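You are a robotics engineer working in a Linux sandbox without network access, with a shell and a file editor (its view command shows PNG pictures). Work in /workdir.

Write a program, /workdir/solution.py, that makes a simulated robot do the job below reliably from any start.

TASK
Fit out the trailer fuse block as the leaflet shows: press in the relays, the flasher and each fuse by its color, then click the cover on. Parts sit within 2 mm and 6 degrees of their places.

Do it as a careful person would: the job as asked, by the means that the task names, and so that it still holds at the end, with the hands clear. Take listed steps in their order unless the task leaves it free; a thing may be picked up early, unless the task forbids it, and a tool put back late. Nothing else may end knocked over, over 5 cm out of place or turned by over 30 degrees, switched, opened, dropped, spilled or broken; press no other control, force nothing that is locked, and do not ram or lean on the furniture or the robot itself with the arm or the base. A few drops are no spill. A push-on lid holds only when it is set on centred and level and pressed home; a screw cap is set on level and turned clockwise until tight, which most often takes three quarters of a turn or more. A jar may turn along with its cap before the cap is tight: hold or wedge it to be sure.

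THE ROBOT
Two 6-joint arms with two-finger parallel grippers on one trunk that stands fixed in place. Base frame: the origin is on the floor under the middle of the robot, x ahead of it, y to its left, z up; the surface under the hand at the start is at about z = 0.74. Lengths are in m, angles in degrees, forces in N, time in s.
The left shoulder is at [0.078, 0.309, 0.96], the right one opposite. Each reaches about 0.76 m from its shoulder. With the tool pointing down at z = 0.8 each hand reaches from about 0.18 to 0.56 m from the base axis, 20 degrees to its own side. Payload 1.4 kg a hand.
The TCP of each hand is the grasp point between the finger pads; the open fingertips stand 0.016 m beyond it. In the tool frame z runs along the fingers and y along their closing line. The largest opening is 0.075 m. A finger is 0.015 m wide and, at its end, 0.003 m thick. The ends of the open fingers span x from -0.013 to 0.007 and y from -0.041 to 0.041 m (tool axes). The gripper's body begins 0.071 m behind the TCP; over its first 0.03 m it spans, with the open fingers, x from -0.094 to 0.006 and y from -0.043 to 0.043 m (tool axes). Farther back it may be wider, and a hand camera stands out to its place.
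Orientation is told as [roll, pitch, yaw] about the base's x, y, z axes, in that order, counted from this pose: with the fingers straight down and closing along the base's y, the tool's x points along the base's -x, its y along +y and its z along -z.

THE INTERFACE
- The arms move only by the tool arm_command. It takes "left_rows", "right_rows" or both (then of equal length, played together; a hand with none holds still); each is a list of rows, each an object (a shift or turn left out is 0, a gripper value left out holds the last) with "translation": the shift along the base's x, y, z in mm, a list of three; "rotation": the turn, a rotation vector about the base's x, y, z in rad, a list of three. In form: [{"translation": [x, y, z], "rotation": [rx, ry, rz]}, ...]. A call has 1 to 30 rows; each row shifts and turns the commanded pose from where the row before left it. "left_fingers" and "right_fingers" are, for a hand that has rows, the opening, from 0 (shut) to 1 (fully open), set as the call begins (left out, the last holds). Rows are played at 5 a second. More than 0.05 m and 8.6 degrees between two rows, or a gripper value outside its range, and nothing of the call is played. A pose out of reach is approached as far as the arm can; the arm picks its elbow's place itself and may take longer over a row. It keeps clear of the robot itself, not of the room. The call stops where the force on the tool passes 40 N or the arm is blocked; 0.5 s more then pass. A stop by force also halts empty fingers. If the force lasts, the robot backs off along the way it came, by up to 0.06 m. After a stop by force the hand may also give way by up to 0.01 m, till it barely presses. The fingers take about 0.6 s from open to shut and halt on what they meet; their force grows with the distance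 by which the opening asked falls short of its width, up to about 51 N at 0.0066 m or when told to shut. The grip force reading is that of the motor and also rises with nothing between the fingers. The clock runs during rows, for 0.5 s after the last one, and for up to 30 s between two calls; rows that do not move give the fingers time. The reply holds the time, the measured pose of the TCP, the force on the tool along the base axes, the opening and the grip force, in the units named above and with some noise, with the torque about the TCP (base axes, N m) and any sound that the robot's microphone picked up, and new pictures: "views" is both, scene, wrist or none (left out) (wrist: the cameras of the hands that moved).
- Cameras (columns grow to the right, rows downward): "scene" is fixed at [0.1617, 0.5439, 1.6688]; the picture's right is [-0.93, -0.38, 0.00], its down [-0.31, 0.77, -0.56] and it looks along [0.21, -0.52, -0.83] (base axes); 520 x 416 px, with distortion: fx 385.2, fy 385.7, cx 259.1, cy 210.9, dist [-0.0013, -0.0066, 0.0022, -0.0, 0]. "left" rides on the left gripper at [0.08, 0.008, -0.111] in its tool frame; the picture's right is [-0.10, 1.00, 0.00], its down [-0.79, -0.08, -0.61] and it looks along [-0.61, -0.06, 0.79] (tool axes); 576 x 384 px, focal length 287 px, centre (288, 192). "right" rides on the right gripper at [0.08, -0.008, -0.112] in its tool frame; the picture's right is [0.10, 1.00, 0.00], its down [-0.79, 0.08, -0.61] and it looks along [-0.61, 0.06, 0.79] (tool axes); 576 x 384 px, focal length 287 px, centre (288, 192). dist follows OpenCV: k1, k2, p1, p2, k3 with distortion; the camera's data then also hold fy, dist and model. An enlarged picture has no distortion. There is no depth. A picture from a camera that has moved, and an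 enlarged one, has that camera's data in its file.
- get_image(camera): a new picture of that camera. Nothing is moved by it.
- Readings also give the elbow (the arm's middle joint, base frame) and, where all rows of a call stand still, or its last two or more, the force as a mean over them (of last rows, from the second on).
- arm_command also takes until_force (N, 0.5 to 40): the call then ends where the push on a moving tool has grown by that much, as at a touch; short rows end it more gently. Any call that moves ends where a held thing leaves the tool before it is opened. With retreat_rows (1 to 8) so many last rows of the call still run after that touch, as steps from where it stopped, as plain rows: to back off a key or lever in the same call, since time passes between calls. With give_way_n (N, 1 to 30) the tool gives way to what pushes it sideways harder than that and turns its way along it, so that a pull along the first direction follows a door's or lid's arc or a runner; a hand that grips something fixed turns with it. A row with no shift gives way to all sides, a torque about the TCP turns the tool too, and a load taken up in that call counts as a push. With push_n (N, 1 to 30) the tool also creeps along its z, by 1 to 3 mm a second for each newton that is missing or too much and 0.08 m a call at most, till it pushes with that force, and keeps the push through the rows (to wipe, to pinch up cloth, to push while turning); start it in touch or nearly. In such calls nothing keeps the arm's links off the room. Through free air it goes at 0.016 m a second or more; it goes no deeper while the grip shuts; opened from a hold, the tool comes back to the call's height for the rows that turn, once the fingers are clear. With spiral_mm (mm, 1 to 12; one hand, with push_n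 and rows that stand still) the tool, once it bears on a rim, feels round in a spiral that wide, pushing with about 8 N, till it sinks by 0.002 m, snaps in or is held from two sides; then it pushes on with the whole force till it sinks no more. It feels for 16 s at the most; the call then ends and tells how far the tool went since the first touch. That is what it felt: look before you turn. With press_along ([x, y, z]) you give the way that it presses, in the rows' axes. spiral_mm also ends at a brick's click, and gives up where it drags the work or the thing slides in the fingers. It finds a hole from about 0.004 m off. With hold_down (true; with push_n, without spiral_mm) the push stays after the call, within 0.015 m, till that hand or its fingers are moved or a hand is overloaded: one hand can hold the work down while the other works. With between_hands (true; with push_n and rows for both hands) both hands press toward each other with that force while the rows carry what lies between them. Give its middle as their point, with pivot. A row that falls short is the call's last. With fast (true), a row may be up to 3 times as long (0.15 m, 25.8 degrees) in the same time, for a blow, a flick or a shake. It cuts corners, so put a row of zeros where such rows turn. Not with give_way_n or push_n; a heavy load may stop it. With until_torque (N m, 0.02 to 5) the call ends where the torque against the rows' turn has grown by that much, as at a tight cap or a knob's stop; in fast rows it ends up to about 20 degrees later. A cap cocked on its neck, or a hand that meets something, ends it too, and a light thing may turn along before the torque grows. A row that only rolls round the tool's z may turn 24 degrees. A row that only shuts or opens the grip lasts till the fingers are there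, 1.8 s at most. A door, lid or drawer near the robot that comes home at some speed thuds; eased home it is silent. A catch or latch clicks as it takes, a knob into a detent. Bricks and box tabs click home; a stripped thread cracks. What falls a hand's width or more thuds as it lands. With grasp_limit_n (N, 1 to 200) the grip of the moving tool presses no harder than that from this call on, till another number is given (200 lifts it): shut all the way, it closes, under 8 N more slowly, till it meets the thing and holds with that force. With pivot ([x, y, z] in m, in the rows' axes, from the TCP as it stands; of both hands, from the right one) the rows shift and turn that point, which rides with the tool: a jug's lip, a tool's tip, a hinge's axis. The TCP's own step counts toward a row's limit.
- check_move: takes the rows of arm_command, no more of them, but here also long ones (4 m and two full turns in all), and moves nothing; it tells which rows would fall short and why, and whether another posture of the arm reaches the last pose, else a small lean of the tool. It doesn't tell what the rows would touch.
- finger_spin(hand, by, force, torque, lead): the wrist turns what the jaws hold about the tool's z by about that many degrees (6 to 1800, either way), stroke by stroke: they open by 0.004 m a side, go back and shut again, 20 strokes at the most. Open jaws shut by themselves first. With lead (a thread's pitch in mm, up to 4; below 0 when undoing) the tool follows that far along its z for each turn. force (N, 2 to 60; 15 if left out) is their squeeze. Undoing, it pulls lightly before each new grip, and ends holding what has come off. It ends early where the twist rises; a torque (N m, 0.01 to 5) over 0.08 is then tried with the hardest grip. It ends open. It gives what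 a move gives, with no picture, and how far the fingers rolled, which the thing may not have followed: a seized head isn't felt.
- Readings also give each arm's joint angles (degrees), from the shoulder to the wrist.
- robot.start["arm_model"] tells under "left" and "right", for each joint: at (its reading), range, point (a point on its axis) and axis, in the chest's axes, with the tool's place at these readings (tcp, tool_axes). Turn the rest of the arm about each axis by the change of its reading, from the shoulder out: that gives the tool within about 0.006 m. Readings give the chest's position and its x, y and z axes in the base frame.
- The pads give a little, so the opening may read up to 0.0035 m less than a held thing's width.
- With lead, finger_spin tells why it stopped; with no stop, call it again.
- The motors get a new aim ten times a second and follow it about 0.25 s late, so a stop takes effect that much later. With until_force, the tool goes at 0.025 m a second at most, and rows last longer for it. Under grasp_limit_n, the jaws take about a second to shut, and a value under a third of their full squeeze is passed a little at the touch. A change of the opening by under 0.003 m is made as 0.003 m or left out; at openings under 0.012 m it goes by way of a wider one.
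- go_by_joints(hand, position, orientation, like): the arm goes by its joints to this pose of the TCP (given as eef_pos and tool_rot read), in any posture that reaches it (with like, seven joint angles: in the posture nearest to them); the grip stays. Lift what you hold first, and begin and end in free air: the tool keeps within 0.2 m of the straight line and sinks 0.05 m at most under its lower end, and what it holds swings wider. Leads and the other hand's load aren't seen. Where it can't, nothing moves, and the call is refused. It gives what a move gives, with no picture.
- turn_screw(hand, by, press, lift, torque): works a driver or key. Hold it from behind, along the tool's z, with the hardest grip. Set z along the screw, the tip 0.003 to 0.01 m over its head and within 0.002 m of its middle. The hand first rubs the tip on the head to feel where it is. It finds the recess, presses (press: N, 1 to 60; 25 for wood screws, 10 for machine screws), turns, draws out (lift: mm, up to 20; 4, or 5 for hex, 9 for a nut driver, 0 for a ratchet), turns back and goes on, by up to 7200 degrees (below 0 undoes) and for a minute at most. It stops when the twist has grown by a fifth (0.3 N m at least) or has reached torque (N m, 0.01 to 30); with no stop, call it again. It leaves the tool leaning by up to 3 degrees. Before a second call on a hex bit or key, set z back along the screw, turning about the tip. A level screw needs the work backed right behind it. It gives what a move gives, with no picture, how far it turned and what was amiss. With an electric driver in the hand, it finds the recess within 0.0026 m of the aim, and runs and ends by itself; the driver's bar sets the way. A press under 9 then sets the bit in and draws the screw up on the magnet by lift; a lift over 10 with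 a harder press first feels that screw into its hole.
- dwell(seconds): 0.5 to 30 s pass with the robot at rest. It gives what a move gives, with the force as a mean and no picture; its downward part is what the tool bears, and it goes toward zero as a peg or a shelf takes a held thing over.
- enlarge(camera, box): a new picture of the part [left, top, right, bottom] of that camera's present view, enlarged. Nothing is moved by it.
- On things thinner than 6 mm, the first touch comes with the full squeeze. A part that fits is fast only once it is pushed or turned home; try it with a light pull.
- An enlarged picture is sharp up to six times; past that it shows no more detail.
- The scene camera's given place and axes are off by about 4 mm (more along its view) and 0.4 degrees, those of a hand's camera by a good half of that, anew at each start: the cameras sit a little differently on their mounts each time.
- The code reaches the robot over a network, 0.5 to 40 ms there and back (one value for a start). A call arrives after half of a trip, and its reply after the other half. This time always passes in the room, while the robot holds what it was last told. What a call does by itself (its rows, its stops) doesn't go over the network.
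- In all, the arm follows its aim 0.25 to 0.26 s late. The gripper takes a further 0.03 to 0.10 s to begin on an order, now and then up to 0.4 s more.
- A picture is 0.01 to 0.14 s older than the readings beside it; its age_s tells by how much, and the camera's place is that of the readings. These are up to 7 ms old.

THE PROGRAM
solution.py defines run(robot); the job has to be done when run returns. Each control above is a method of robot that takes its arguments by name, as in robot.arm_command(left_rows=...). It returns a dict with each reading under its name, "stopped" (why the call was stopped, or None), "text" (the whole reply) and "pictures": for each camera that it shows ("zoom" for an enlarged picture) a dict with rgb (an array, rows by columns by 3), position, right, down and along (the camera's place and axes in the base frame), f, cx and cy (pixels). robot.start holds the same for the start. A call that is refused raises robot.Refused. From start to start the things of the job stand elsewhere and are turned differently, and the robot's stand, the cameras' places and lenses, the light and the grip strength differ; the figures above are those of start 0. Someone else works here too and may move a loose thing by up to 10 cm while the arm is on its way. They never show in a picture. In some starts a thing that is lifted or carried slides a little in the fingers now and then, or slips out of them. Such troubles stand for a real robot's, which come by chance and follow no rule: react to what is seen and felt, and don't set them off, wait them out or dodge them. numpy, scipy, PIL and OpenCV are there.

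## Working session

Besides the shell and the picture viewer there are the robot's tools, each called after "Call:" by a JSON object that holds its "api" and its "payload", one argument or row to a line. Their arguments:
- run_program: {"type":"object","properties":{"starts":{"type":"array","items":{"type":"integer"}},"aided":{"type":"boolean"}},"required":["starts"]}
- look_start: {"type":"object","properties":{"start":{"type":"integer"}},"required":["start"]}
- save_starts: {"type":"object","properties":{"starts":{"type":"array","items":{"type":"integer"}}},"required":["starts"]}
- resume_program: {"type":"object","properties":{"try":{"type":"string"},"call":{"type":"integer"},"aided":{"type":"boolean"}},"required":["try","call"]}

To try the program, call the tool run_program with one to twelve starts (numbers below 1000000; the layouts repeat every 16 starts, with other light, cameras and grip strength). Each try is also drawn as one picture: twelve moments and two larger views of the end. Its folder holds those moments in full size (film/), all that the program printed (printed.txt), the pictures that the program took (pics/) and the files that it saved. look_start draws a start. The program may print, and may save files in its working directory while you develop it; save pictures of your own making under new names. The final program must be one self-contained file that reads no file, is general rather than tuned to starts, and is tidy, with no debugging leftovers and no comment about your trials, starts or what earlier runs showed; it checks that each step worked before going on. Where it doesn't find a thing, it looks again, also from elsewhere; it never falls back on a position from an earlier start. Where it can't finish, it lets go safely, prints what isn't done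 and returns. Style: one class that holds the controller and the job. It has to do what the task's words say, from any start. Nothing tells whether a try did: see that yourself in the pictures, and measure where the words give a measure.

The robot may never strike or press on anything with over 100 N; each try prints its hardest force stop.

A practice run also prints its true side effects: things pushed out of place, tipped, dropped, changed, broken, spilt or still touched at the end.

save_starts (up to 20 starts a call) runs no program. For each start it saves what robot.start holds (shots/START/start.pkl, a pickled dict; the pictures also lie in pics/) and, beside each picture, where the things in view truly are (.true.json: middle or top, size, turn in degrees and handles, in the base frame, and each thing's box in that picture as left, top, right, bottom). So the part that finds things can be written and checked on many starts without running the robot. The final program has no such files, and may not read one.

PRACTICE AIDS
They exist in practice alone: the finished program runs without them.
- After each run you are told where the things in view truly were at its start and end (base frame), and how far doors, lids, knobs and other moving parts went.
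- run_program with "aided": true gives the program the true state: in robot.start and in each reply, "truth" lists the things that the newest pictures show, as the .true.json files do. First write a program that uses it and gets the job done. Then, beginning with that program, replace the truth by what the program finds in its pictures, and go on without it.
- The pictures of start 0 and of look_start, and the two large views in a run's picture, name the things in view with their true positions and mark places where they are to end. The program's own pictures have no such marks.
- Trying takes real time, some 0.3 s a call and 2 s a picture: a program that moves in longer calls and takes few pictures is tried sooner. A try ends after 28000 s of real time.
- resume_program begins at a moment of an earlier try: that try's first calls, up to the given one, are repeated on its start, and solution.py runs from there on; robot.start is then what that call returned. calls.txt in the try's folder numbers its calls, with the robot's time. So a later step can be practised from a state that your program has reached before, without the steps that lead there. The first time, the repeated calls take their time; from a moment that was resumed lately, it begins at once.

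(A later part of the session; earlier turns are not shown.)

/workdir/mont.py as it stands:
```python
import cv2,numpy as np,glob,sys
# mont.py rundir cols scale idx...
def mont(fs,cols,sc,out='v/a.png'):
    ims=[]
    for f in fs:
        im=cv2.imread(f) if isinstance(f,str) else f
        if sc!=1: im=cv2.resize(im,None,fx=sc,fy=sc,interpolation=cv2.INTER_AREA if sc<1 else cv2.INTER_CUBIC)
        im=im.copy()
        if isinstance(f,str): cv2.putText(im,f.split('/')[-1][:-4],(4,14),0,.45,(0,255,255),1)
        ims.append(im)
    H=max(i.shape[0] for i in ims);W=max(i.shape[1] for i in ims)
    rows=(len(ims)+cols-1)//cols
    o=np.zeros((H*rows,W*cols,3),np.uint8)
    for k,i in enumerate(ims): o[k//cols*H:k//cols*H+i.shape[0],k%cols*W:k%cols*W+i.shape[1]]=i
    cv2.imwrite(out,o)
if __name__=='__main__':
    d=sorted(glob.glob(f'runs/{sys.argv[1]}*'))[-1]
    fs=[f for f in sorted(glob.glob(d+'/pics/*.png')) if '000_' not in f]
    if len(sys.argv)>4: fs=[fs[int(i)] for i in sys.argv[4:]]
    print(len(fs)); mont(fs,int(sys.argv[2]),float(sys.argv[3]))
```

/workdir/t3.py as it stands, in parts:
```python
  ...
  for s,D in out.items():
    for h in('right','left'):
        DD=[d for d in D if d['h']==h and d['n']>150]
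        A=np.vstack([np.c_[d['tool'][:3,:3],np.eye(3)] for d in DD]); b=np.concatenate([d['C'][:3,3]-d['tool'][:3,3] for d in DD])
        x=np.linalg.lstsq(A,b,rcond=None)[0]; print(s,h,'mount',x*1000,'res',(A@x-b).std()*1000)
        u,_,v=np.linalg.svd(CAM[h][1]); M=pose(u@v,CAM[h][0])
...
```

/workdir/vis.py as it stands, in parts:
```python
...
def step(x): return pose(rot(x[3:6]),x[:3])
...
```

```bash
cd /workdir; mkdir -p src; cat > src/a_geometry.py <<'EOF'
"""Fits out the trailer fuse block: relays, flasher, six fuses and the cover."""
import itertools
from types import SimpleNamespace

import cv2
import numpy as np
from scipy.ndimage import gaussian_filter1d
from scipy.optimize import least_squares
from scipy.spatial import ConvexHull
from scipy.spatial.transform import Rotation

MM = 0.001
HANDS = ("left", "right")
SIDE = {"left": -1, "right": 1}
TABLE_Z = 0.74


# ---------------------------------------------------------------- poses

def rot(vector):
    return cv2.Rodrigues(np.asarray(vector, float))[0]


def rotvec(matrix):
    return Rotation.from_matrix(matrix).as_rotvec()


def pose(rotation=None, position=(0, 0, 0)):
    out = np.eye(4)
    out[:3, 3] = position
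    if rotation is not None:
        out[:3, :3] = rotation
    return out


def shift(x=0.0, y=0.0, z=0.0):
    return pose(None, (x, y, z))


def turn(axis, degrees):
    return pose(rot(np.eye(3)["xyz".index(axis)] * np.radians(degrees)))


def twist(x):
    return pose(rot(x[3:6]), x[:3])


def untwist(T):
    return np.r_[T[:3, 3], rotvec(T[:3, :3])]


def inv(T):
    return pose(T[:3, :3].T, -T[:3, :3].T @ T[:3, 3])


def at(T, points):
    return np.asarray(points) @ T[:3, :3].T + T[:3, 3]


def unit(v):
    return v / np.maximum(np.linalg.norm(v, axis=-1, keepdims=True), 1e-12)


def angle_between(A, B):
    return np.degrees(np.linalg.norm(rotvec(A[:3, :3].T @ B[:3, :3])))


def between(A, B, t):
    """The pose at the fraction t of the straight way from A to B."""
    return pose(rot(t * rotvec(B[:3, :3] @ A[:3, :3].T)) @ A[:3, :3], A[:3, 3] + t * (B[:3, 3] - A[:3, 3]))


def yaw_of(T):
    return np.degrees(np.arctan2(T[1, 0], T[0, 0]))


DOWN = pose(np.diag([-1.0, 1.0, -1.0]))


def tool_pose(position, yaw=0.0, lean=0.0):
    """Fingers down, turned by yaw; with a lean they point away from the camera's side."""
    return shift(*position) @ turn("z", yaw) @ turn("y", -lean) @ DOWN


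# ---------------------------------------------------------------- the arms

SHOULDER = np.array([0.06, 0.3, 0.96])
LINKS = np.array([[0.02, 0, 0], [0, 0, 0.264], [0.245, 0, 0.06], [0.074, 0, 0], [0, 0, 0], [0.1663, 0, -0.044]])
FLANGE = np.array([[0, 0, 1.0], [0, 1, 0], [-1, 0, 0]])
LOWEST = np.array([-148, -88, 20, -88, 2, -118.0])
HIGHEST = np.array([173, 118, 175, 88, 178, 118.0])
FRICTION = np.array([0.5, 1.4, 1.1, 0.85, 0.8, 0.62])      # degrees by which a joint trails its aim
STIFFNESS = np.array([80, 80, 80, 10, 10, 10.0])           # N m / rad
PLAY = np.array([0.125, 0, 0, 0.15, 0.15, 0.07])           # degrees of backlash, to each side
SAG = np.array([0, 0.05, 0.07, 0.35, 0.35, 0])             # degrees per N m of weight
MASSES = np.array([1.4, 1.0, 0.45, 0.4, 0.6])


def chain(hand, q):
    """The tool's pose, and a point and the direction of each joint's axis."""
    s = SIDE[hand]
    axes = np.array([[0, 0, s], [0, 1, 0], [0, 1, 0], [0, 1, 0], [0, 0, -s], [s, 0, 0]], float)
    R, p = np.eye(3), SHOULDER * [1, -s, 1]
    points, directions = [], []
    for axis, angle, link in zip(axes, np.radians(q - np.array([0, 0, 90, 0, 90, 0])), LINKS):
        points.append(p)
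        directions.append(R @ axis)
        R = R @ rot(axis * angle)
        p = p + R @ link
    return pose(R @ FLANGE, p), np.array(points), np.array(directions)


def forward(hand, q):
    return chain(hand, q)[0]


def jacobian(hand, q, point=None):
    T, points, axes = chain(hand, q)
    return np.vstack([np.cross(axes, (T[:3, 3] if point is None else point) - points).T, axes.T])


def inverse(hand, T):
    """Joint angles for one pose or for a stack of poses; NaN where the arm is too short."""
    s = SIDE[hand]
    R = T[..., :3, :3]
    wrist = T[..., :3, 3] - LINKS[5, 0] * R[..., 2] + LINKS[5, 2] * R[..., 0] - SHOULDER * [1, -s, 1]
    swing = np.arctan2(wrist[..., 1], wrist[..., 0])
    M = R @ FLANGE.T
    ahead = np.cos(swing)[..., None] * M[..., 0, :] + np.sin(swing)[..., None] * M[..., 1, :]
    aside = np.cos(swing)[..., None] * M[..., 1, :] - np.sin(swing)[..., None] * M[..., 0, :]
    pitch = np.arctan2(-M[..., 2, 0], ahead[..., 0])
    x = np.hypot(wrist[..., 0], wrist[..., 1]) - LINKS[0, 0] - LINKS[3, 0] * np.cos(pitch)
    z = wrist[..., 2] + LINKS[3, 0] * np.sin(pitch)
    upper, fore = LINKS[1, 2], np.linalg.norm(LINKS[2])
    with np.errstate(invalid="ignore"):
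        bend = np.arccos((x * x + z * z - upper ** 2 - fore ** 2) / (2 * upper * fore))
    lift = np.arctan2(x, z) - np.arctan2(fore * np.sin(bend), upper + fore * np.cos(bend))
    elbow = bend + np.arctan2(LINKS[2, 2], LINKS[2, 0])
    return np.degrees(np.stack([s * swing, lift, elbow, pitch - lift - elbow + np.pi / 2,
                                np.pi / 2 - s * np.arcsin(np.clip(aside[..., 0], -1, 1)),
                                s * np.arctan2(-aside[..., 2], aside[..., 1])], -1))


def joint_room(q):
    """Degrees that are left to the nearest joint limit."""
    return np.nan_to_num(np.minimum(q - LOWEST, HIGHEST - q).min(-1), nan=-99.0)


def give(hand, q, trend):
    """Degrees by which sag and backlash set the links off from the motors."""
    T, points, axes = chain(hand, q)
    centres = np.vstack([(points[1:4] + points[2:5]) / 2, points[4] + np.outer([0.03, 0.08], T[:3, 2])])
    weights = np.outer(MASSES, [0, 0, -9.81])
    load = np.array([axes[j] @ np.cross(centres - points[j], weights)[max(j - 1, 0):].sum(0) for j in range(6)])
    return SAG * load + PLAY * np.clip(load / 0.1 - trend, -1, 1)


def nominal_mount(hand):
    s = SIDE[hand]
    u, _, v = np.linalg.svd(np.array([[0.0976 * s, 0.9952, 0], [-0.787, 0.077 * s, -0.6122],
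                                      [-0.6092, 0.06 * s, 0.7907]]).T)
    return pose(u @ v, [0.0794, -0.00775 * s, -0.112])


# ---------------------------------------------------------------- pictures

def pixels(view, points):
    """Where points, given in the camera's frame, lie in its picture."""
    return points[..., :2] / np.maximum(points[..., 2:], 1e-4) * view.f + view.centre


def project(view, points):
    return pixels(view, at(inv(view.camera), points))


def rays(view, uv):
    flat = (np.asarray(uv, float) - view.centre) / view.f
    return np.concatenate([flat, np.ones(flat.shape[:-1] + (1,))], -1) @ view.camera[:3, :3].T


def on_plane(view, uv, z):
    ray, eye = rays(view, uv), view.camera[:3, 3]
    return eye + ray * ((z - eye[2]) / np.minimum(ray[..., 2], -1e-3))[..., None]


def sample(image, uv):
    flat = np.asarray(uv, np.float32).reshape(-1, 2)
    count = len(flat)
    flat = np.vstack([flat, np.zeros((-count % 256 or 256, 2), np.float32)]).reshape(-1, 256, 2)
    out = cv2.remap(image, flat, None, cv2.INTER_LINEAR, borderMode=cv2.BORDER_REPLICATE)
    return out.reshape((-1,) + image.shape[2:])[:count].reshape(np.shape(uv)[:-1] + image.shape[2:])


def in_picture(view, uv, margin=0):
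    return ((uv >= margin) & (uv <= np.array(view.rgb.shape[1::-1]) - 1 - margin)).all(-1)


def peak_place(values, index):
    """The position of each row's peak at index, to a fraction of a step."""
    rows = np.arange(len(values))
    before, top, after = (values[rows, index + k] for k in (-1, 0, 1))
    return index + np.clip(0.5 * (before - after) / np.minimum(before - 2 * top + after, -1e-6), -1, 1)

EOF
cat > src/b_block.py <<'EOF'

# ---------------------------------------------------------------- the block
# Its frame lies in the middle of its top: x from the labels to the relays, y to the left.

BLOCK_HEIGHT = 0.038
FUSE_ROW, RELAY_ROW = -22.0, 26.2
FUSE_PITCH, RELAY_SPACING = 34.0, 64.9
LABELS = np.array([[-44.55, (2.5 - i) * FUSE_PITCH, 0] for i in range(6)]) * MM


def block_marks():
    """Points on the rims of the labels (bright) and the slots (dark), with their outward normals."""
    marks = [(x / MM, y / MM, 4.14, 15.13, 1) for x, y, _ in LABELS]
    marks += [(FUSE_ROW + dx, y / MM, 5.15, 1.7, -1) for _, y, _ in LABELS for dx in (-8.15, 8.15)]
    for side in (-1, 1):
        y = side * RELAY_SPACING
        marks += [(RELAY_ROW + dx, y + dy, 4.25, 1.65, -1) for dx, dy in ((-1, -8.4), (-1, 8.4), (-7, 0))]
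        marks += [(RELAY_ROW + 8, y, 1.65, 4.25, -1), (RELAY_ROW, side * 6.0, 4.25, 1.65, -1)]
    rows = []
    for x, y, a, b, shade in marks:
        along_x, along_y = (3, 8) if shade > 0 else (3, 1) if a > b else (1, 3)
        for s in (-1, 1):
            rows += [(x + s * a, y + 0.9 * b * ((2 * k + 1) / along_y - 1), 0, s, 0, 0, shade) for k in range(along_y)]
            rows += [(x + 0.9 * a * ((2 * k + 1) / along_x - 1), y + s * b, 0, 0, s, 0, shade) for k in range(along_x)]
    rows = np.array(rows)
    return SimpleNamespace(points=rows[:, :3] * MM, normals=rows[:, 3:6], bright=rows[:, 6] > 0)


MARKS = block_marks()


def fit_block(view, T, reaches=(4, 3, 2, 1, 1), visible=None):
    """Refines the block's pose T in the camera's frame; also gives its information matrix and support."""
    image = cv2.GaussianBlur(view.rgb.astype(np.float32), (0, 0), 0.6)
    light, blue = image.mean(2), 2 * image[..., 2] - 1.1 * image[..., 0]
    keep = slice(None) if visible is None else visible
    points, normals, bright = MARKS.points[keep], MARKS.normals[keep], MARKS.bright[keep]
    tangents = np.cross(normals, [0, 0, 1.0])
    start = T
    for reach in np.array(reaches) * MM:
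        steps = np.linspace(-1, 1, 41) * (reach + 0.8 * MM)
        probes = (points[:, None, None] + normals[:, None, None] * steps[:, None, None]
                  + tangents[:, None, None] * np.array([[-0.7], [0], [0.7]]) * MM)
        uv = pixels(view, at(T, probes))
        profile = np.where(bright[:, None], -sample(light, uv).mean(2), sample(blue, uv).mean(2))
        width = max(0.3 * MM, reach / 6) / (steps[1] - steps[0])
        slope = gaussian_filter1d(profile, width, axis=1, order=1, mode="nearest") * width * 2.5
        best = np.clip((slope * np.exp(-0.35 * (steps / reach) ** 2)).argmax(1), 1, 39)
        ok = (in_picture(view, uv, 1).all((1, 2)) & (best > 1) & (best < 39)
              & (slope[np.arange(len(best)), best] > np.where(bright, 20, 10)))
        if ok.sum() < 30:
            return None
        found = points + normals * (steps[0] + peak_place(slope, best) * (steps[1] - steps[0]))[:, None]
        planes = unit(np.cross(at(T, found[ok]), tangents[ok] @ T[:3, :3].T))
        swell = np.zeros(2)
        for k in range(6):
            local = planes @ T[:3, :3]
            grow = (local * normals[ok]).sum(1)[:, None] * np.c_[bright[ok], ~bright[ok]]
            miss = (at(T, points[ok]) * planes).sum(1) + grow @ swell
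            J = np.c_[local, np.cross(points[ok], local), grow]
            weight = 1 / (1 + (miss / (reach * (0.5 if k < 2 else 0.25))) ** 2) ** 2 / (0.3 * MM) ** 2
            prior = 1 / np.array([0.02] * 3 + [0.1] * 3 + [0.1 * MM] * 2) ** 2
            information = J.T @ (J * weight[:, None]) + np.diag(prior)
            x = -np.linalg.solve(information, J.T @ (weight * miss) + prior * np.r_[untwist(inv(start) @ T), swell])
            T, swell = T @ twist(x), swell + x[6:]
    good = abs(miss) < 0.4 * MM
    return SimpleNamespace(pose=T, spread=np.linalg.inv(information)[:6, :6], support=int(good.sum()),
                           slots=int((good & ~bright[ok]).sum()))


def find_block(view, guess, span=0.04):
    """Looks for the row of white labels around a guess of the block's pose in the camera's frame."""
    x, y = np.meshgrid(np.arange(-0.06 - span, 0.06 + span, MM), np.arange(-0.11 - span, 0.11 + span, MM),
                       indexing="ij")
    uv = pixels(view, at(guess, np.dstack([x, y, 0 * x])))
    white = cv2.morphologyEx(np.log(sample(view.rgb.min(2).astype(np.float32), uv) + 10),
                             cv2.MORPH_CLOSE, np.ones((7, 1)))
    white = cv2.morphologyEx(white, cv2.MORPH_TOPHAT, np.ones((15, 15)))
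    _, _, stats, centres = cv2.connectedComponentsWithStats(((white > 0.45) & in_picture(view, uv)).astype(np.uint8),
                                                            connectivity=4)
    labels = np.array([[x[0, 0] + v * MM, y[0, 0] + u * MM, 0] for (u, v), (_, _, w, h, area) in zip(centres, stats)
                       if 120 < area < 420 and 22 < w < 40 and h < 19])
    row = []
    for first, second in itertools.permutations(labels, 2):
        pitch = second - first
        if 0.029 < np.linalg.norm(pitch) < 0.039 and pitch[1] < -0.026:
            k = np.round((labels - first) @ pitch / (pitch @ pitch))
            member = ((np.linalg.norm(labels - first - k[:, None] * pitch, axis=1) < 0.003 + 0.002 * abs(k))
                      & (k >= 0) & (k < 6))
            if member.sum() > len(row):
                row = np.c_[labels[member], k[member]]
    if len(row) < 2:
        return None
    seen, index = pixels(view, at(guess, row[:, :3])), row[:, 3].astype(int)
    fits = []
    for first in range(6 - index.max()):
        def miss(x):
            error = pixels(view, at(guess @ twist(x), LABELS[index + first])) - seen
            return np.r_[error.ravel() * 570 / view.f, x / [span, span, 0.008, 0.04, 0.04, 0.1]]
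        fits.append(fit_block(view, guess @ twist(least_squares(miss, np.zeros(6), x_scale=0.01).x)))
    return max((fit for fit in fits if fit and fit.support > 120 and fit.slots > 40),
               key=lambda fit: fit.support, default=None)

EOF
cat > t6.py <<'EOF'
import pickle,numpy as np,cv2,glob
exec(open('src/a_geometry.py').read())
from mont import mont
np.set_printoptions(precision=2,suppress=True,linewidth=200)
ims=[]
for s in(4,6,13):
    L=pickle.load(open(f'runs/005_start{s}/log.pkl','rb'))[:-1]
    for h in HANDS:
        st=np.array([r['pictures'][h]['rgb'].mean(2) for t,r in L if t=='cal '+h][:7])
        im=np.sort(st,0)[-2]
        a=np.hstack([im[135:205,180:240],im[135:205,335:395]])
        ims.append(cv2.cvtColor(cv2.resize(a.astype(np.uint8),None,fx=4,fy=4,interpolation=cv2.INTER_CUBIC),cv2.COLOR_GRAY2BGR))
mont(ims,2,1)
EOF
python3 t6.py
```

```text
(no output)
```

View /workdir/v/a.png

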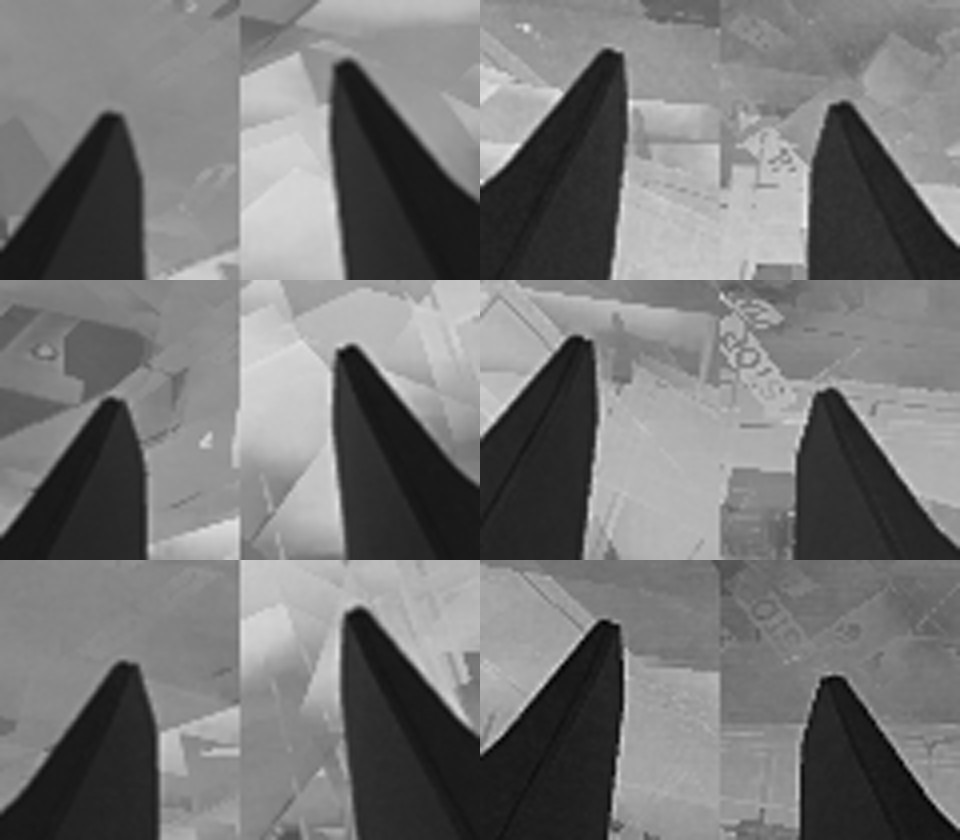

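```bash
cd /workdir; cat >> src/b_block.py <<'EOF'

# ---------------------------------------------------------------- the fingers

FINGERTIPS = np.array([[4.5, -39.0, 16.0], [4.5, 39.0, 16.0]]) * MM


def find_fingertips(views, mount):
    """The pixels of the open fingers' ends: they stay dark while the room behind them changes."""
    image = np.sort([view.rgb.mean(2) for view in views], axis=0)[-2].astype(np.float32)
    dz, dy = np.meshgrid(np.arange(12, -16, -0.1), np.arange(-14, 14, 0.1), indexing="ij")
    found = []
    for tip in FINGERTIPS:
        uv = pixels(views[0], at(inv(mount), tip + np.dstack([0 * dy, dy, dz]) * MM))
        patch = sample(image, uv)
        dark = np.percentile(patch, 3)
        level = dark + 0.25 * (np.percentile(patch, 75) - dark)
        for _ in range(2):
            _, blobs = cv2.connectedComponents((patch < level).astype(np.uint8))
            if not blobs[-1].any():
                return None
            finger = blobs == np.bincount(blobs[-1][blobs[-1] > 0]).argmax()
            row = int(finger.any(1).argmax())
            column = int(np.flatnonzero(finger[row]).mean())
            if not 20 < row < len(patch) - 40:
                return None
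            level = (patch[row - 20:row - 10, column].mean() + patch[row + 15:row + 35, column].min()) / 2
        found.append(uv[row + 1, int(round(np.flatnonzero(finger[row + 8]).mean()))])
    return np.array(found)

EOF
cat > t6.py <<'EOF'
import pickle,numpy as np,cv2,glob
exec(open('src/a_geometry.py').read());exec(open('src/b_block.py').read())
np.set_printoptions(precision=2,suppress=True,linewidth=200)
def V(c): return SimpleNamespace(rgb=c['rgb'],f=c['f'],centre=np.array([c['cx']-.5,c['cy']-.5]))
def tips(vs,h):
    M=nominal_mount(h); t=find_fingertips(vs,M)
    if t is None: return None
    vs[0].camera=M; return (on_plane2(vs[0],t)*1000)[:,:2].ravel()
def on_plane2(v,uv):
    r=rays(v,uv); e=v.camera[:3,3]; return e+r*((.016-e[2])/r[:,2])[:,None]
for s in(4,6,13):
    L=pickle.load(open(f'runs/005_start{s}/log.pkl','rb'))[:-1]
    for h in HANDS:
        vs=[V(r['pictures'][h]) for t,r in L if t=='cal '+h]
        print(s,h,tips(vs[:5],h),tips(vs[-5:],h))
for h in HANDS:
    A=[]
    for s in range(16):
        v=V(pickle.load(open(f'shots/{s}/start.pkl','rb'))['pictures'][h]); t=tips([v,v],h)
        if t is not None and abs(t[0]-t[2])<1 and abs(t[3]-t[1]-78)<3: A.append(t)
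    A=np.array(A); print(h,len(A),A.mean(0),A.std(0),(A[:,3]-A[:,1]).mean(),(A[:,3]-A[:,1]).std())
EOF
python3 t6.py
```

```text
4 left [  3.85 -42.03   3.91  37.63] [  3.85 -41.93   3.91  37.84]
4 right [  5.37 -38.44   5.37  40.24] [  5.37 -38.44   5.37  40.24]
6 left [  3.19 -42.06   3.07  37.97] [  3.13 -42.1    3.07  37.97]
6 right [  4.03 -42.82   4.21  38.88] [  4.03 -42.82   4.15  38.82]
13 left [  5.37 -39.74   5.54  39.16] [  5.37 -39.45   5.54  39.16]
13 right [  3.73 -38.92   3.19  39.61] [  3.73 -38.92   3.25  39.78]
left 12 [  5.2  -40.18   5.32  38.19] [1.75 1.37 1.71 0.69] 78.37783154918465 1.3334852240216417
right 12 [  5.2  -39.76   5.14  38.86] [1.08 1.38 1.14 0.87] 78.62276536408339 0.9733162898593346
```

```bash
cd /workdir; python3 -c "
from dev import *
def ray(s,u,v):
    c=pickle.load(open(f'shots/{s}/start.pkl','rb'))['pictures']['scene']
    import cv2
    K=np.array([[c['f'],0,c['cx']],[0,c.get('fy',c['f']),c['cy']],[0,0,1]])
    x,y=cv2.undistortPoints(np.array([[[u%832/1.6,v%666/1.6]]]),K,np.array(c.get('dist',np.zeros(5))))[0,0]
    r=c['along']+c['right']*x+c['down']*y; return c['position'],r/np.linalg.norm(r)
def tri(L):
    A=0;b=0
    for a in L:
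        p,r=ray(*a);M=np.eye(3)-np.outer(r,r);A=A+M;b=b+M@p
    return np.linalg.solve(A,b)
print(tri([(5,1225,535),(8,360,497),(13,1199,562),(10,302,1088),(11,1217,1135),(0,607,179)]))
print(tri([(5,1225,562),(8,364,527),(10,302,1152),(11,1217,1178)]))
print(tri([(5,988,612),(8,125,555),(13,932,640),(11,1010,1197),(0,734,210)]))
"
cat > src/m_core.py <<'EOF'

# ---------------------------------------------------------------- the job

class FuseBlockJob:
    """Controller and job. Poses are 4 x 4 matrices in the base frame, corrected by the calibration."""

    def __init__(self, robot):
        self.robot = robot
        self.readings = {}
        self.arms = {hand: SimpleNamespace(
            motors=None, aim=None, trend=np.zeros(6), friction=np.array([-FRICTION, FRICTION]),
            offsets=np.zeros(6), mount=nominal_mount(hand), opening=1.0, fingertips=None) for hand in HANDS}
        self.block = None
        self.sightings = []
        self.note(robot.start)

    # ------------------------------------------------------------ readings

    def note(self, reply):
        self.readings.update(reply)
        for hand, arm in self.arms.items():
            turned = Rotation.from_euler("xyz", self.readings[f"{hand}_tool_rot"], degrees=True).as_matrix()
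            motors = inverse(hand, pose(turned, self.readings[f"{hand}_eef_pos"]) @ DOWN)
            told = np.delete(self.readings[f"{hand}_joint angles"], 2)
            motors = np.where(abs(motors - told) < 0.3, (motors + told) / 2, told)
            if arm.motors is not None:
                moved = motors - arm.motors
                arm.trend = np.clip(arm.trend + np.where(abs(moved) > 0.09, moved / 0.125, 0), -1, 1)
            arm.motors = motors
        return reply

    def links(self, hand):
        arm = self.arms[hand]
        return arm.motors + arm.offsets + give(hand, arm.motors, arm.trend)

    def tool(self, hand):
        return forward(hand, self.links(hand))

    def gap(self, hand):
        return self.readings[f"{hand}_finger_gap"]

    def force(self, hand):
        return np.array(self.readings[f"{hand}_wrist_force"])

    def look(self, hand, point=None, zoom=1.0):
        """A picture from a hand's camera, enlarged about a point if zoom is over 1."""
        arm, tool = self.arms[hand], self.tool(hand)
        view = SimpleNamespace(hand=hand, tool=tool, camera=tool @ arm.mount, motors=arm.motors, trend=arm.trend,
                               gap=self.gap(hand))
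        whole = self.robot.start["pictures"][hand]
        if zoom > 1:
            size = np.array(whole["rgb"].shape[1::-1])
            view.f, view.centre = whole["f"], size / 2
            box = (size / zoom).astype(int)
            corner = np.clip(project(view, point) - box / 2, 0, size - box).astype(int)
            picture = self.robot.enlarge(camera=hand, box=[int(v) for v in (*corner, *(corner + box))])["pictures"]["zoom"]
        else:
            picture = self.robot.get_image(camera=hand)["pictures"][hand]
        view.rgb, view.f, view.centre = picture["rgb"], picture["f"], np.array([picture["cx"], picture["cy"]]) - 0.5
        return view

    # ------------------------------------------------------------ motion

    def motors_for(self, hand, links, trend=0.0):
        return links - self.arms[hand].offsets - give(hand, links, trend)

    def anchor(self, hand):
        """Sets the arm's aim to where it stands, so that the aim is known."""
        arm = self.arms[hand]
        motors = np.clip(arm.motors, LOWEST, HIGHEST)
        T = forward(hand, motors)
        angles = Rotation.from_matrix((T @ DOWN)[:3, :3]).as_euler("xyz", degrees=True)
        self.note(self.robot.go_by_joints(hand=hand, position=T[:3, 3].tolist(), orientation=angles.tolist()))
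        arm.aim = motors

    def send(self, hand, aims, opening=None, **options):
        """Plays joint aims, one to a row. False if the arm was stopped or fell short."""
        arm = self.arms[hand]
        if arm.aim is None:
            self.anchor(hand)
        if opening is not None:
            arm.opening = options[f"{hand}_fingers"] = float(np.clip(opening / WIDEST, 0, 1))
        aims = np.clip(aims, LOWEST + 0.3, HIGHEST - 0.3)
        rows, last = [], forward(hand, arm.aim)
        for T in (forward(hand, aim) for aim in aims):
            move, turning = T[:3, 3] - last[:3, 3], rotvec(T[:3, :3] @ last[:3, :3].T)
            pieces = int(max(np.linalg.norm(move) / 0.049, np.linalg.norm(turning) / np.radians(8.5))) + 1
            rows += [{"translation": (move / pieces / MM).tolist(), "rotation": (turning / pieces).tolist()}] * pieces
            last = T
        for first in range(0, len(rows), 30):
            reply = self.note(self.robot.arm_command(**{f"{hand}_rows": rows[first:first + 30]}, **options))
            options.pop(f"{hand}_fingers", None)
            if reply["stopped"] or "short" in reply["text"]:
                self.trace("stopped", hand, reply["stopped"], reply["text"])
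                arm.aim = None
                return False
        arm.aim = aims[-1]
        return True

    def follow(self, hand, path, **options):
        """Leads the links along a path of joint angles, each aim ahead of its joint by the friction."""
        arm = self.arms[hand]
        start, last, trend, aims = arm.motors, self.links(hand), arm.trend, []
        for links in path:
            way = np.clip((links - last) / 0.04, -1, 1)
            trend = np.clip(trend + (links - last) / 0.125, -1, 1)
            aims.append(self.motors_for(hand, links, trend) + abs(way) * np.where(way > 0, *arm.friction[::-1]))
            last = links
        return self.send(hand, aims, **options)

    def line(self, hand, start, goal, pace=0.03, turning=7.0):
        """Joint angles along a straight way, a row's worth apart."""
        count = int(max(np.linalg.norm(goal[:3, 3] - start[:3, 3]) / pace, angle_between(start, goal) / turning)) + 1
        return inverse(hand, np.array([between(start, goal, (k + 1) / count) for k in range(count)]))

    def swing(self, hand, start, goal):
        """Joint angles along the way on which all joints turn evenly."""
        first, last = inverse(hand, start), inverse(hand, goal)
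        fine = np.linspace(first, last, 13)
        poses = [forward(hand, q) for q in fine]
        count = max(max(np.linalg.norm(a[:3, 3] - b[:3, 3]) / 0.042, angle_between(a, b) / 7.5)
                    for a, b in zip(poses, poses[1:])) * 12
        return np.linspace(first, last, int(max(count, abs(last - first).max() / 12)) + 2)[1:]

    def glide(self, hand, goal, pace=0.02, **options):
        path = self.line(hand, self.tool(hand), goal, pace)
        return not np.isnan(path).any() and self.follow(hand, path, **options)

    def settle(self, hand, goal, point=(0, 0, 0), within=(0.5, 0.5, 0.5), degrees=1.0, tries=6):
        """Nudges joint by joint until the given point of the tool lies within so many mm of its place."""
        arm = self.arms[hand]
        scale = np.r_[np.array(within) * MM, [np.radians(degrees)] * 3]
        boost = np.zeros(6)
        for attempt in range(tries + 1):
            links = self.links(hand)
            tool = forward(hand, links)
            error = np.r_[at(goal, point) - at(tool, point), rotvec(goal[:3, :3] @ tool[:3, :3].T)] / scale
            self.trace("settle", (error * scale / np.r_[[MM] * 3, [np.radians(1)] * 3]).round(2))
            if abs(error).max() < 1 or attempt == tries:
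                break
            J = jacobian(hand, links, at(tool, point)) * np.radians(1) / scale[:, None]
            steps = self.fewest_steps(J, error)
            way = np.sign(steps)
            slack = PLAY * (way - arm.trend) * abs(way) * [1, 0, 0, 0, 0.5, 1]
            lead = np.where(way > 0, *arm.friction[::-1]) * abs(way)
            before, aim = arm.motors, arm.motors + steps + slack + lead + boost * (boost * way > 0)
            if not self.send(hand, [aim]):
                return False
            moved = (arm.motors - before) * way
            self.trace("  steps", steps.round(2), "moved", (arm.motors - before - slack).round(2), "lag", (aim - arm.motors).round(2))
            for j in np.flatnonzero(way):
                if moved[j] > 0.12:
                    side = int(way[j] > 0)
                    arm.friction[side, j] += 0.4 * (aim[j] - arm.motors[j] - arm.friction[side, j])
            boost = np.where((moved < 0.08) & (way != 0), boost * (boost * way > 0) + 0.15 * way * FRICTION, 0)
        return abs(error).max() < 1

    @staticmethod
    def fewest_steps(J, error):
        """The joint steps that best remove the error, when every joint that moves adds some scatter."""
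        best = None
        for used in itertools.product((0, 1), repeat=6):
            A = J * used
            steps = np.linalg.solve(A.T @ A + 0.05 * np.eye(6), A.T @ error)
            cost = ((A @ steps - error) ** 2).sum() + 0.05 * steps @ steps + ((A * SCATTER) ** 2).sum()
            if any(used) and (best is None or cost < best[0]):
                best = cost, steps
        return best[1]

    def fingers(self, hand, opening, **options):
        arm = self.arms[hand]
        return self.send(hand, [arm.motors], opening, **options)

    # ------------------------------------------------------------ calibration

    def sight_block(self, view, span=0.04):
        """Finds the block in a view and keeps the sighting for the calibration."""
        fit = find_block(view, inv(view.camera) @ self.block, span)
        if fit:
            self.sightings.append(SimpleNamespace(hand=view.hand, fit=fit,
                                                  links=view.motors + give(view.hand, view.motors, view.trend)))
        return fit

    def calibrate(self):
        """Fits the joints' offsets, the cameras' mounts and the block's place to all sightings."""
        slop = np.diag(np.r_[[0.6 * MM] * 3, [np.radians(0.12)] * 3] ** 2)
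        whiten = [np.linalg.inv(np.linalg.cholesky(slop + s.fit.spread)) for s in self.sightings]
        doubt = np.r_[0.8, 0.7, 0.7, 2.5, 2.5, 2.5, [1.7 * MM] * 3, [np.radians(0.25)] * 3]

        def unpack(x):
            arms = {hand: (y[:6], nominal_mount(hand) @ twist(y[6:])) for hand, y in zip(HANDS, x[4:].reshape(2, 12))}
            return shift(*x[:3]) @ turn("z", x[3]), arms

        def misfit(x):
            block, arms = unpack(x)
            out = [x[4:] / np.tile(doubt, 2), [(x[2] - TABLE_Z - BLOCK_HEIGHT) / (1.0 * MM), x[3] / 10]]
            for s, W in zip(self.sightings, whiten):
                offsets, mount = arms[s.hand]
                out.append(W @ untwist(inv(forward(s.hand, s.links + offsets) @ mount @ s.fit.pose) @ block))
            for hand, arm in self.arms.items():
                if arm.fingertips is not None:
                    tips = at(inv(arms[hand][1]), FINGERTIPS)
                    out.append((tips[:, :2] / tips[:, 2:] - arm.fingertips).ravel() / 0.0015)
            return np.concatenate(out)

        x = least_squares(misfit, np.r_[self.block[:3, 3], yaw_of(self.block), np.zeros(24)],
                          x_scale=np.r_[[MM] * 3, 1, doubt, doubt], loss="soft_l1", f_scale=2.5).x
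        self.block, arms = unpack(x)
        for hand, arm in self.arms.items():
            arm.offsets, arm.mount = arms[hand]
        self.trace("calibrated", x[:4], "rms", misfit(x)[26:].std(), [(y[:6].round(2), (y[6:9] / MM).round(1)) for y in x[4:].reshape(2, 12)])

    def view_pose(self, hand, target, distance, yaw, lean, side=0.0, row=100):
        """The tool's pose from which its camera sees the target at this distance, in this picture row."""
        T = turn("z", yaw) @ turn("x", side) @ tool_pose((0, 0, 0), 0, lean)
        ray = unit(np.array([0, (row - 192) / 287, 1]))
        return shift(*(target - at(T @ self.arms[hand].mount, ray * distance))) @ T

    def trace(self, *words):
        pass

EOF
cat >> src/a_geometry.py <<'EOF'
WIDEST = 0.075
SCATTER = np.array([0.06, 0.1, 0.1, 0.18, 0.12, 0.12])     # degrees by which a nudge misses
EOF
cat > build.sh <<'EOF'
#!/bin/bash
cd /workdir; cat src/*.py > job.py
EOF
chmod +x build.sh; ./build.sh
cat > dbg.py <<'EOF'
import sys,time,pickle,traceback,os
sys.path.insert(0,'/workdir')
from job import *
np.set_printoptions(precision=4,suppress=True,linewidth=220)
class Dbg(FuseBlockJob):
    """development wrapper: trace file, kept views"""
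    def __init__(s,robot):
        s.tf=open('trace.txt','w'); s.views=[]; s.t0=time.time(); s.ncall=0
        outer=s
        class Count:
            def __getattr__(self,k):
                v=getattr(robot,k)
                if k in('start','Refused'): return v
                def f(**kw):
                    r=v(**kw); outer.ncall+=1
                    if 'truth' in r: outer.truth=r['truth']
                    return r
                return f
        s.truth=robot.start.get('truth')
        super().__init__(Count())
    def trace(s,*w):
        print('#%d t%.1f'%(s.ncall,s.readings.get('clock',0)),*w,file=s.tf,flush=True)
    def look(s,*a,**k):
        v=super().look(*a,**k); v.call=s.ncall; v.truth=s.truth; v.who=sys._getframe(1).f_code.co_name; s.views.append(v); return v
    def state(s):
        return {k:v for k,v in s.__dict__.items() if k not in('robot','tf','views','readings','t0','truth','ncall')}
    def checkpoint(s,name):
        pickle.dump(s.state(),open(f'state_{name}.pkl','wb')); s.trace('CHECKPOINT',name)
    def restore(s,path):
        s.__dict__.update(pickle.load(open(path,'rb')))
    def dump(s):
        pickle.dump(s.views,open('views.pkl','wb')); pickle.dump(s.state(),open('state_end.pkl','wb'))
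        print('real %.0f s'%(time.time()-s.t0))
    def go(s,hand,T,**kw): return s.follow(hand,s.swing(hand,s.tool(hand),T),**kw)
def main(body,cls=Dbg):
    def run(robot):
        j=cls(robot)
        try: body(j)
        except Exception: traceback.print_exc(file=sys.stdout); j.trace(traceback.format_exc())
        finally: j.dump()
    return run
def quickcal(j):
    j.go('left',tool_pose((.28,.3,.97)))
    j.go('right',tool_pose((.36,-.22,.95)))
    j.block=shift(.48,-.22,.778); v=j.look('right'); fit=j.sight_block(v,.2)
    j.block=v.camera@fit.pose; j.calibrate()
    for h,specs in(('right',[(-55,20,0),(-20,35,-15),(0,0,10),(30,30,15),(70,10,-10)]),('left',[(-30,15,0),(-50,35,10),(-80,20,-10),(-110,20,0),(-70,0,10)])):
        vs=[]
        for yaw,lean,side in specs:
            for dist in(.24,.28,.32,.36,.4,.44):
                T=j.view_pose(h,at(j.block,[-.015,0,0]),dist,yaw,lean,side,110)
                if joint_room(inverse(h,T))>5 and T[2,3]>.86: break
            else: j.trace('skip',h,yaw); continue
            j.go(h,T); v=j.look(h); vs.append(v); f=j.sight_block(v); j.trace(h,dist,f and f.support)
        t=find_fingertips(vs,j.arms[h].mount); j.arms[h].fingertips=(t-vs[0].centre)/vs[0].f
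        j.calibrate()
        j.go(h,tool_pose((.27,-.36 if h=='right' else .25,.93)))
EOF
sed -i 's/FINGERTIPS = .*/FINGERTIPS = np.array([[5.1, -39.25, 16.0], [5.1, 39.25, 16.0]]) * MM/' src/b_block.py; ./build.sh
cat > solution.py <<'EOF'
import sys; sys.path.insert(0,'/workdir')
from dbg import *
def body(j):
    quickcal(j); j.checkpoint('cal')
    things=j.robot.start['truth']
    h='left'
    for name in('cube relay','flasher can','maxi fuse'):
        c=[t for t in things if t['name']==name and t['tilt']>45]
        t=min(c,key=lambda t:np.hypot(t['centre'][0]-.35,t['centre'][1]-.15)); P=np.array(t['centre']); j.trace(t)
        for yaw,lean in((-110,25),(-65,-10),(-20,30),(25,-10),(60,20)):
            T=j.view_pose(h,P,.17,yaw,lean,0,105)
            if joint_room(inverse(h,T))<4: continue
            T[2,3]=max(T[2,3],.81)
            j.go(h,T); j.look(h,P,4.5)
    j.go(h,tool_pose((.27,.3,.93)))
    h='right'; rng=np.random.default_rng(0)
    T=j.block@tool_pose((0,0,.06),0,20); j.go(h,T)
    for k in range(8):
        T=shift(*rng.normal(0,1.5*MM,3))@T; j.trace('goal',k)
        j.settle(h,T,(0,0,.035),(.4,.25,.6),1.0,8)
run=main(body)
EOF
```

```text
[ 0.1616 -0.432   0.8586]
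[ 0.1584 -0.4345  0.7949]
[-0.0759 -0.435   0.8649]
```

Call:
{"api": "run_program", "payload": {
  "starts": [7,3],
  "aided": true
}}

```text
start 7: the program ran to its end; ended at 23 s after 18 calls; force stops 0; side effects: none; picture: runs/007_start7/film.png
truly, at the start (base frame, m): maxi fuse middle [0.266, 0.131, 0.744], turned 6.0 degrees; maxi fuse middle [0.381, 0.311, 0.744], turned -103.0 degrees; maxi fuse middle [0.295, -0.032, 0.744], turned -110.0 degrees; maxi fuse middle [0.3, 0.187, 0.744], turned -44.0 degrees; maxi fuse middle [0.412, 0.057, 0.744], turned -3.0 degrees; maxi fuse middle [0.285, 0.071, 0.744], turned -166.0 degrees; cube relay middle [0.528, 0.293, 0.754], turned -135.0 degrees; cube relay middle [0.441, 0.157, 0.754], turned 134.0 degrees; flasher can middle [0.446, 0.267, 0.755], turned 70.0 degrees; fuse cover middle [0.432, -0.452, 0.776], turned 136.0 degrees
truly, at the end (base frame, m): maxi fuse middle [0.266, 0.131, 0.744], turned 6.0 degrees; maxi fuse middle [0.381, 0.311, 0.744], turned -103.0 degrees; maxi fuse middle [0.295, -0.032, 0.744], turned -110.0 degrees; maxi fuse middle [0.3, 0.187, 0.744], turned -44.0 degrees; maxi fuse middle [0.412, 0.057, 0.744], turned -3.0 degrees; maxi fuse middle [0.285, 0.071, 0.744], turned -166.0 degrees; cube relay middle [0.528, 0.293, 0.754], turned -135.0 degrees; cube relay middle [0.441, 0.157, 0.754], turned 134.0 degrees; flasher can middle [0.446, 0.267, 0.755], turned 70.0 degrees; fuse cover middle [0.432, -0.452, 0.776], turned 136.0 degrees; fuse leaflet middle [0.731, 0.111, 0.873], turned -105.0 degrees; motor leaflet middle [0.716, -0.35, 0.873], turned 90.0 degrees
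Traceback (most recent call last):
  File "/workdir/dbg.py", line 38, in run
    try: body(j)
         ~~~~^^^
  File "solution.py", line 4, in body
    quickcal(j); j.checkpoint('cal')
    ~~~~~~~~^^^
  File "/workdir/dbg.py", line 55, in quickcal
    t=find_fingertips(vs,j.arms[h].mount); j.arms[h].fingertips=(t-vs[0].centre)/vs[0].f
  File "/workdir/job.py", line 317, in find_fingertips
    image = np.sort([view.rgb.mean(2) for view in views], axis=0)[-2].astype(np.float32)
            ~~~~~~~~~~~~~~~~~~~~~~~~~~~~~~~~~~~~~~~~~~~~~~~~~~~~~^^^^
IndexError: index -2 is out of bounds for axis 0 with size 1
real 33 s

start 3: the program ran to its end; ended at 23 s after 18 calls; force stops 0; side effects: none; picture: runs/007_start3/film.png
truly, at the start (base frame, m): maxi fuse middle [0.382, -0.115, 0.744], turned -8.0 degrees; maxi fuse middle [0.257, 0.098, 0.744], turned 33.0 degrees; maxi fuse middle [0.254, -0.113, 0.744], turned -154.0 degrees; maxi fuse middle [0.315, -0.021, 0.763], turned -90.0 degrees; maxi fuse middle [0.235, -0.041, 0.744], turned -65.0 degrees; maxi fuse middle [0.289, -0.264, 0.744], turned -60.0 degrees; cube relay middle [0.37, 0.074, 0.754], turned -163.0 degrees; cube relay middle [0.383, 0.012, 0.754], turned 22.0 degrees; flasher can middle [0.479, -0.034, 0.755], turned -22.0 degrees; fuse cover middle [0.364, -0.535, 0.776], turned 104.0 degrees; fuse leaflet middle [0.665, -0.033, 0.873], turned -96.0 degrees
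truly, at the end (base frame, m): maxi fuse middle [0.382, -0.115, 0.744], turned -8.0 degrees; maxi fuse middle [0.257, 0.098, 0.744], turned 33.0 degrees; maxi fuse middle [0.254, -0.113, 0.744], turned -154.0 degrees; maxi fuse middle [0.315, -0.021, 0.763], turned -90.0 degrees; maxi fuse middle [0.235, -0.041, 0.744], turned -65.0 degrees; maxi fuse middle [0.289, -0.264, 0.744], turned -60.0 degrees; cube relay middle [0.37, 0.074, 0.754], turned -163.0 degrees; cube relay middle [0.383, 0.012, 0.754], turned 22.0 degrees; flasher can middle [0.479, -0.034, 0.755], turned -22.0 degrees; fuse cover middle [0.364, -0.535, 0.776], turned 104.0 degrees; fuse leaflet middle [0.665, -0.033, 0.873], turned -96.0 degrees; motor leaflet middle [0.666, -0.5, 0.873], turned 90.0 degrees
Traceback (most recent call last):
  File "/workdir/dbg.py", line 38, in run
    try: body(j)
         ~~~~^^^
  File "solution.py", line 4, in body
    quickcal(j); j.checkpoint('cal')
    ~~~~~~~~^^^
  File "/workdir/dbg.py", line 55, in quickcal
    t=find_fingertips(vs,j.arms[h].mount); j.arms[h].fingertips=(t-vs[0].centre)/vs[0].f
  File "/workdir/job.py", line 317, in find_fingertips
    image = np.sort([view.rgb.mean(2) for view in views], axis=0)[-2].astype(np.float32)
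            ~~~~~~~~~~~~~~~~~~~~~~~~~~~~~~~~~~~~~~~~~~~~~~~~~~~~~^^^^
IndexError: index -2 is out of bounds for axis 0 with size 1
real 33 s
```

```bash
cd /workdir; grep -v settle runs/007_start7/trace.txt | head -12 | cut -c1-250
cat > src/c_room.py <<'EOF'

# ---------------------------------------------------------------- room for the hands

def box(T, size):
    return SimpleNamespace(inverse=inv(T), half=np.asarray(size, float) / 2)


def hand_balls(gap):
    """Balls (x, y, z, radius) in the tool's frame that fill the fingers, the gripper and its camera."""
    balls = []
    for z, back in ((14.5, -6), (8, -12), (0, -19), (-10, -29), (-20, -40), (-30, -54), (-40, -71), (-50, -88),
                    (-66, -88)):
        radius = 1.5 + 0.105 * (14.5 - z)
        front = 5 + 0.06 * (16 - z) - radius
        for x in np.linspace(front, back, int((front - back) / (6 + radius)) + 2):
            balls += [(x, s * (gap / MM / 2 + radius), z, radius) for s in (-1, 1)]
    balls += [(x, y, -86, 16) for x in (-80, -44, -8) for y in (-30, 0, 30)]
    balls += [(-44, 0, -120, 34), (-44, 0, -166, 48), (88, 0, -120, 24), (50, 0, -128, 12), (15, 0, -130, 12)]
    return np.array(balls) * MM


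def clearance(hand, poses, balls, boxes):
    """For a stack of tool poses, the least distance of the hand and the wrist from the boxes."""
    centres = balls[:, :3] @ poses[:, :3, :3].transpose(0, 2, 1) + poses[:, None, :3, 3]
    wrist = poses[:, :3, 3] - LINKS[5, 0] * poses[:, :3, 2] + LINKS[5, 2] * poses[:, :3, 0]
    across = unit(np.cross([0, 0, 1.0], wrist - SHOULDER * [1, -SIDE[hand], 1]))
    motor = wrist + 0.06 * unit(np.cross(poses[:, :3, 2], across))
    centres, radii = np.concatenate([centres, motor[:, None]], 1), np.r_[balls[:, 3], 0.04]
    least = np.full(len(poses), 1.0)
    for one in boxes:
        out = abs(at(one.inverse, centres)) - one.half
        distance = np.linalg.norm(np.maximum(out, 0), axis=-1) + np.minimum(out.max(-1), 0)
        least = np.minimum(least, (distance - radii).min(1))
    return least


TABLE = box(shift(0.5, 0, TABLE_Z - 0.1), (3, 3, 0.2))
STAND = [box(shift(0.04, 0, 0.83), (0.26, 0.89, 0.085))] + [box(shift(0.06, y, 0.95), (0.13, 0.12, 0.3))
                                                            for y in (-0.3, 0.3)]

EOF
cat > src/n_cal.py <<'EOF'
    # ------------------------------------------------------------ learning the arms and the bench

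    def fixtures(self):
        """Boxes round what stands fast: the robot's stand, the block on its board and the leaflets."""
        ground = self.block @ shift(z=-BLOCK_HEIGHT)
        boxes = STAND + [box(ground, (0.135, 0.245, 0.026)), box(ground, (0.113, 0.219, 2 * BLOCK_HEIGHT)),
                         box(ground @ shift(0.26, -0.23, 0.135), (0.2, 0.44, 0.28))]
        foot = ground @ shift(0.085, 0.24) if self.leaflet is None else self.leaflet
        length = 0.5 if self.leaflet is None else 0.44
        return boxes + [box(foot @ turn("y", LEAFLET_LEAN) @ shift(0.05, 0, 0.15), (0.1, length, 0.32))]

    def block_viewpoints(self, hand):
        """A few poses that see the block, with the wrist's joints set very differently."""
        target = at(self.block, [-0.012, 0, 0])
        choices = list(itertools.product((0.24, 0.29, 0.34, 0.39, 0.44, 0.5), range(-135, 91, 15),
                                         (-10, 5, 20, 35, 50), (-30, -15, 0, 15, 30)))
        poses = np.array([self.view_pose(hand, target, *choice) for choice in choices])
        q = inverse(hand, poses)
        distance = np.array(choices)[:, 0]
        eyes = (poses @ self.arms[hand].mount)[:, :3, 3]
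        ok = (joint_room(q) > 6) & (poses[:, 2, 3] > 0.87) & ((eyes - target)[:, 2] / distance > 0.55)
        ok[ok] = clearance(hand, poses[ok], hand_balls(WIDEST), self.fixtures()) > 0.025
        poses, q, distance = poses[ok], q[ok], distance[ok]
        low, high = np.percentile(q[:, 3:], [5, 95], axis=0)
        low, high = np.maximum(low, [0, 60, -70]), np.minimum(high, [80, 120, 70])
        chosen = []
        for wish in ((0.2, 0.2, 0), (0.9, 0.8, 0.2), (0.1, 1, 0.5), (0.9, 0, 0.7), (0.4, 0.6, 1)):
            off = (q[:, 3:] - low) / (high - low) - wish
            chosen.append(poses[((off ** 2) @ [0.5, 1, 2] + 3 * distance).argmin()])
        return chosen

    def learn_arm(self, hand):
        """Calibrates one arm and its camera on the block and on its own fingertips."""
        arm, views = self.arms[hand], []
        for T in self.block_viewpoints(hand):
            self.travel(hand, T)
            views.append(self.look(hand))
            centre = self.block[:3, 3]
            zoom = np.linalg.norm(views[-1].camera[:3, 3] - centre) / 0.18
            if self.sight_block(self.look(hand, centre, zoom), 0.06):
                self.calibrate()
        tips = find_fingertips(views, arm.mount)
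        if tips is not None:
            arm.fingertips = (tips - views[0].centre) / views[0].f
            self.calibrate()
        return tips is not None and sum(s.hand == hand for s in self.sightings) >= 3

    def travel(self, hand, goal, **options):
        return self.follow(hand, self.swing(hand, self.tool(hand), goal), **options)

EOF
sed -i 's/        self.block = None/        self.block = self.leaflet = None/' src/m_core.py
echo 'LEAFLET_LEAN = 25' >> src/c_room.py
python3 - <<'EOF'
s=open('/workdir/dbg.py').read()
s=s[:s.index("    for h,specs in")]+"""    for h in('right','left'):
        j.trace('learn',h,j.learn_arm(h),[s.fit.support for s in j.sightings])
        j.go(h,tool_pose((.27,-.40 if h=='right' else .25,.95)))
"""
open('/workdir/dbg.py','w').write(s)
EOF
./build.sh
```

```text
#5 t4.2 calibrated [ 0.5013 -0.1313  0.7778 -0.3716] rms 0.06478197926038612 [(array([ 0.,  0., -0.,  0.,  0., -0.]), array([-0., -0.,  0.])), (array([ 0.  , -0.61, -0.45, -0.36,  1.14, -0.03]), array([-0. ,  0.3, -0.4]))]
#7 t7.2 right 0.24 279
#9 t9.4 right 0.24 286
#11 t11.7 right 0.24 269
#13 t13.6 right 0.24 305
#15 t15.8 right 0.24 251
#15 t15.8 calibrated [ 0.4989 -0.1327  0.7774 -0.1103] rms 1.122034912922294 [(array([ 0.,  0.,  0.,  0., -0.,  0.]), array([-0.,  0.,  0.])), (array([ 0.  , -0.86,  0.05, -0.17,  1.18, -0.41]), array([-0.5,  0.5,  0.2]))]
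#16 t19.5 skip left -30
#18 t22.8 left 0.24 278
#18 t22.8 skip left -80
#18 t22.8 skip left -110
#18 t22.8 skip left -70
```

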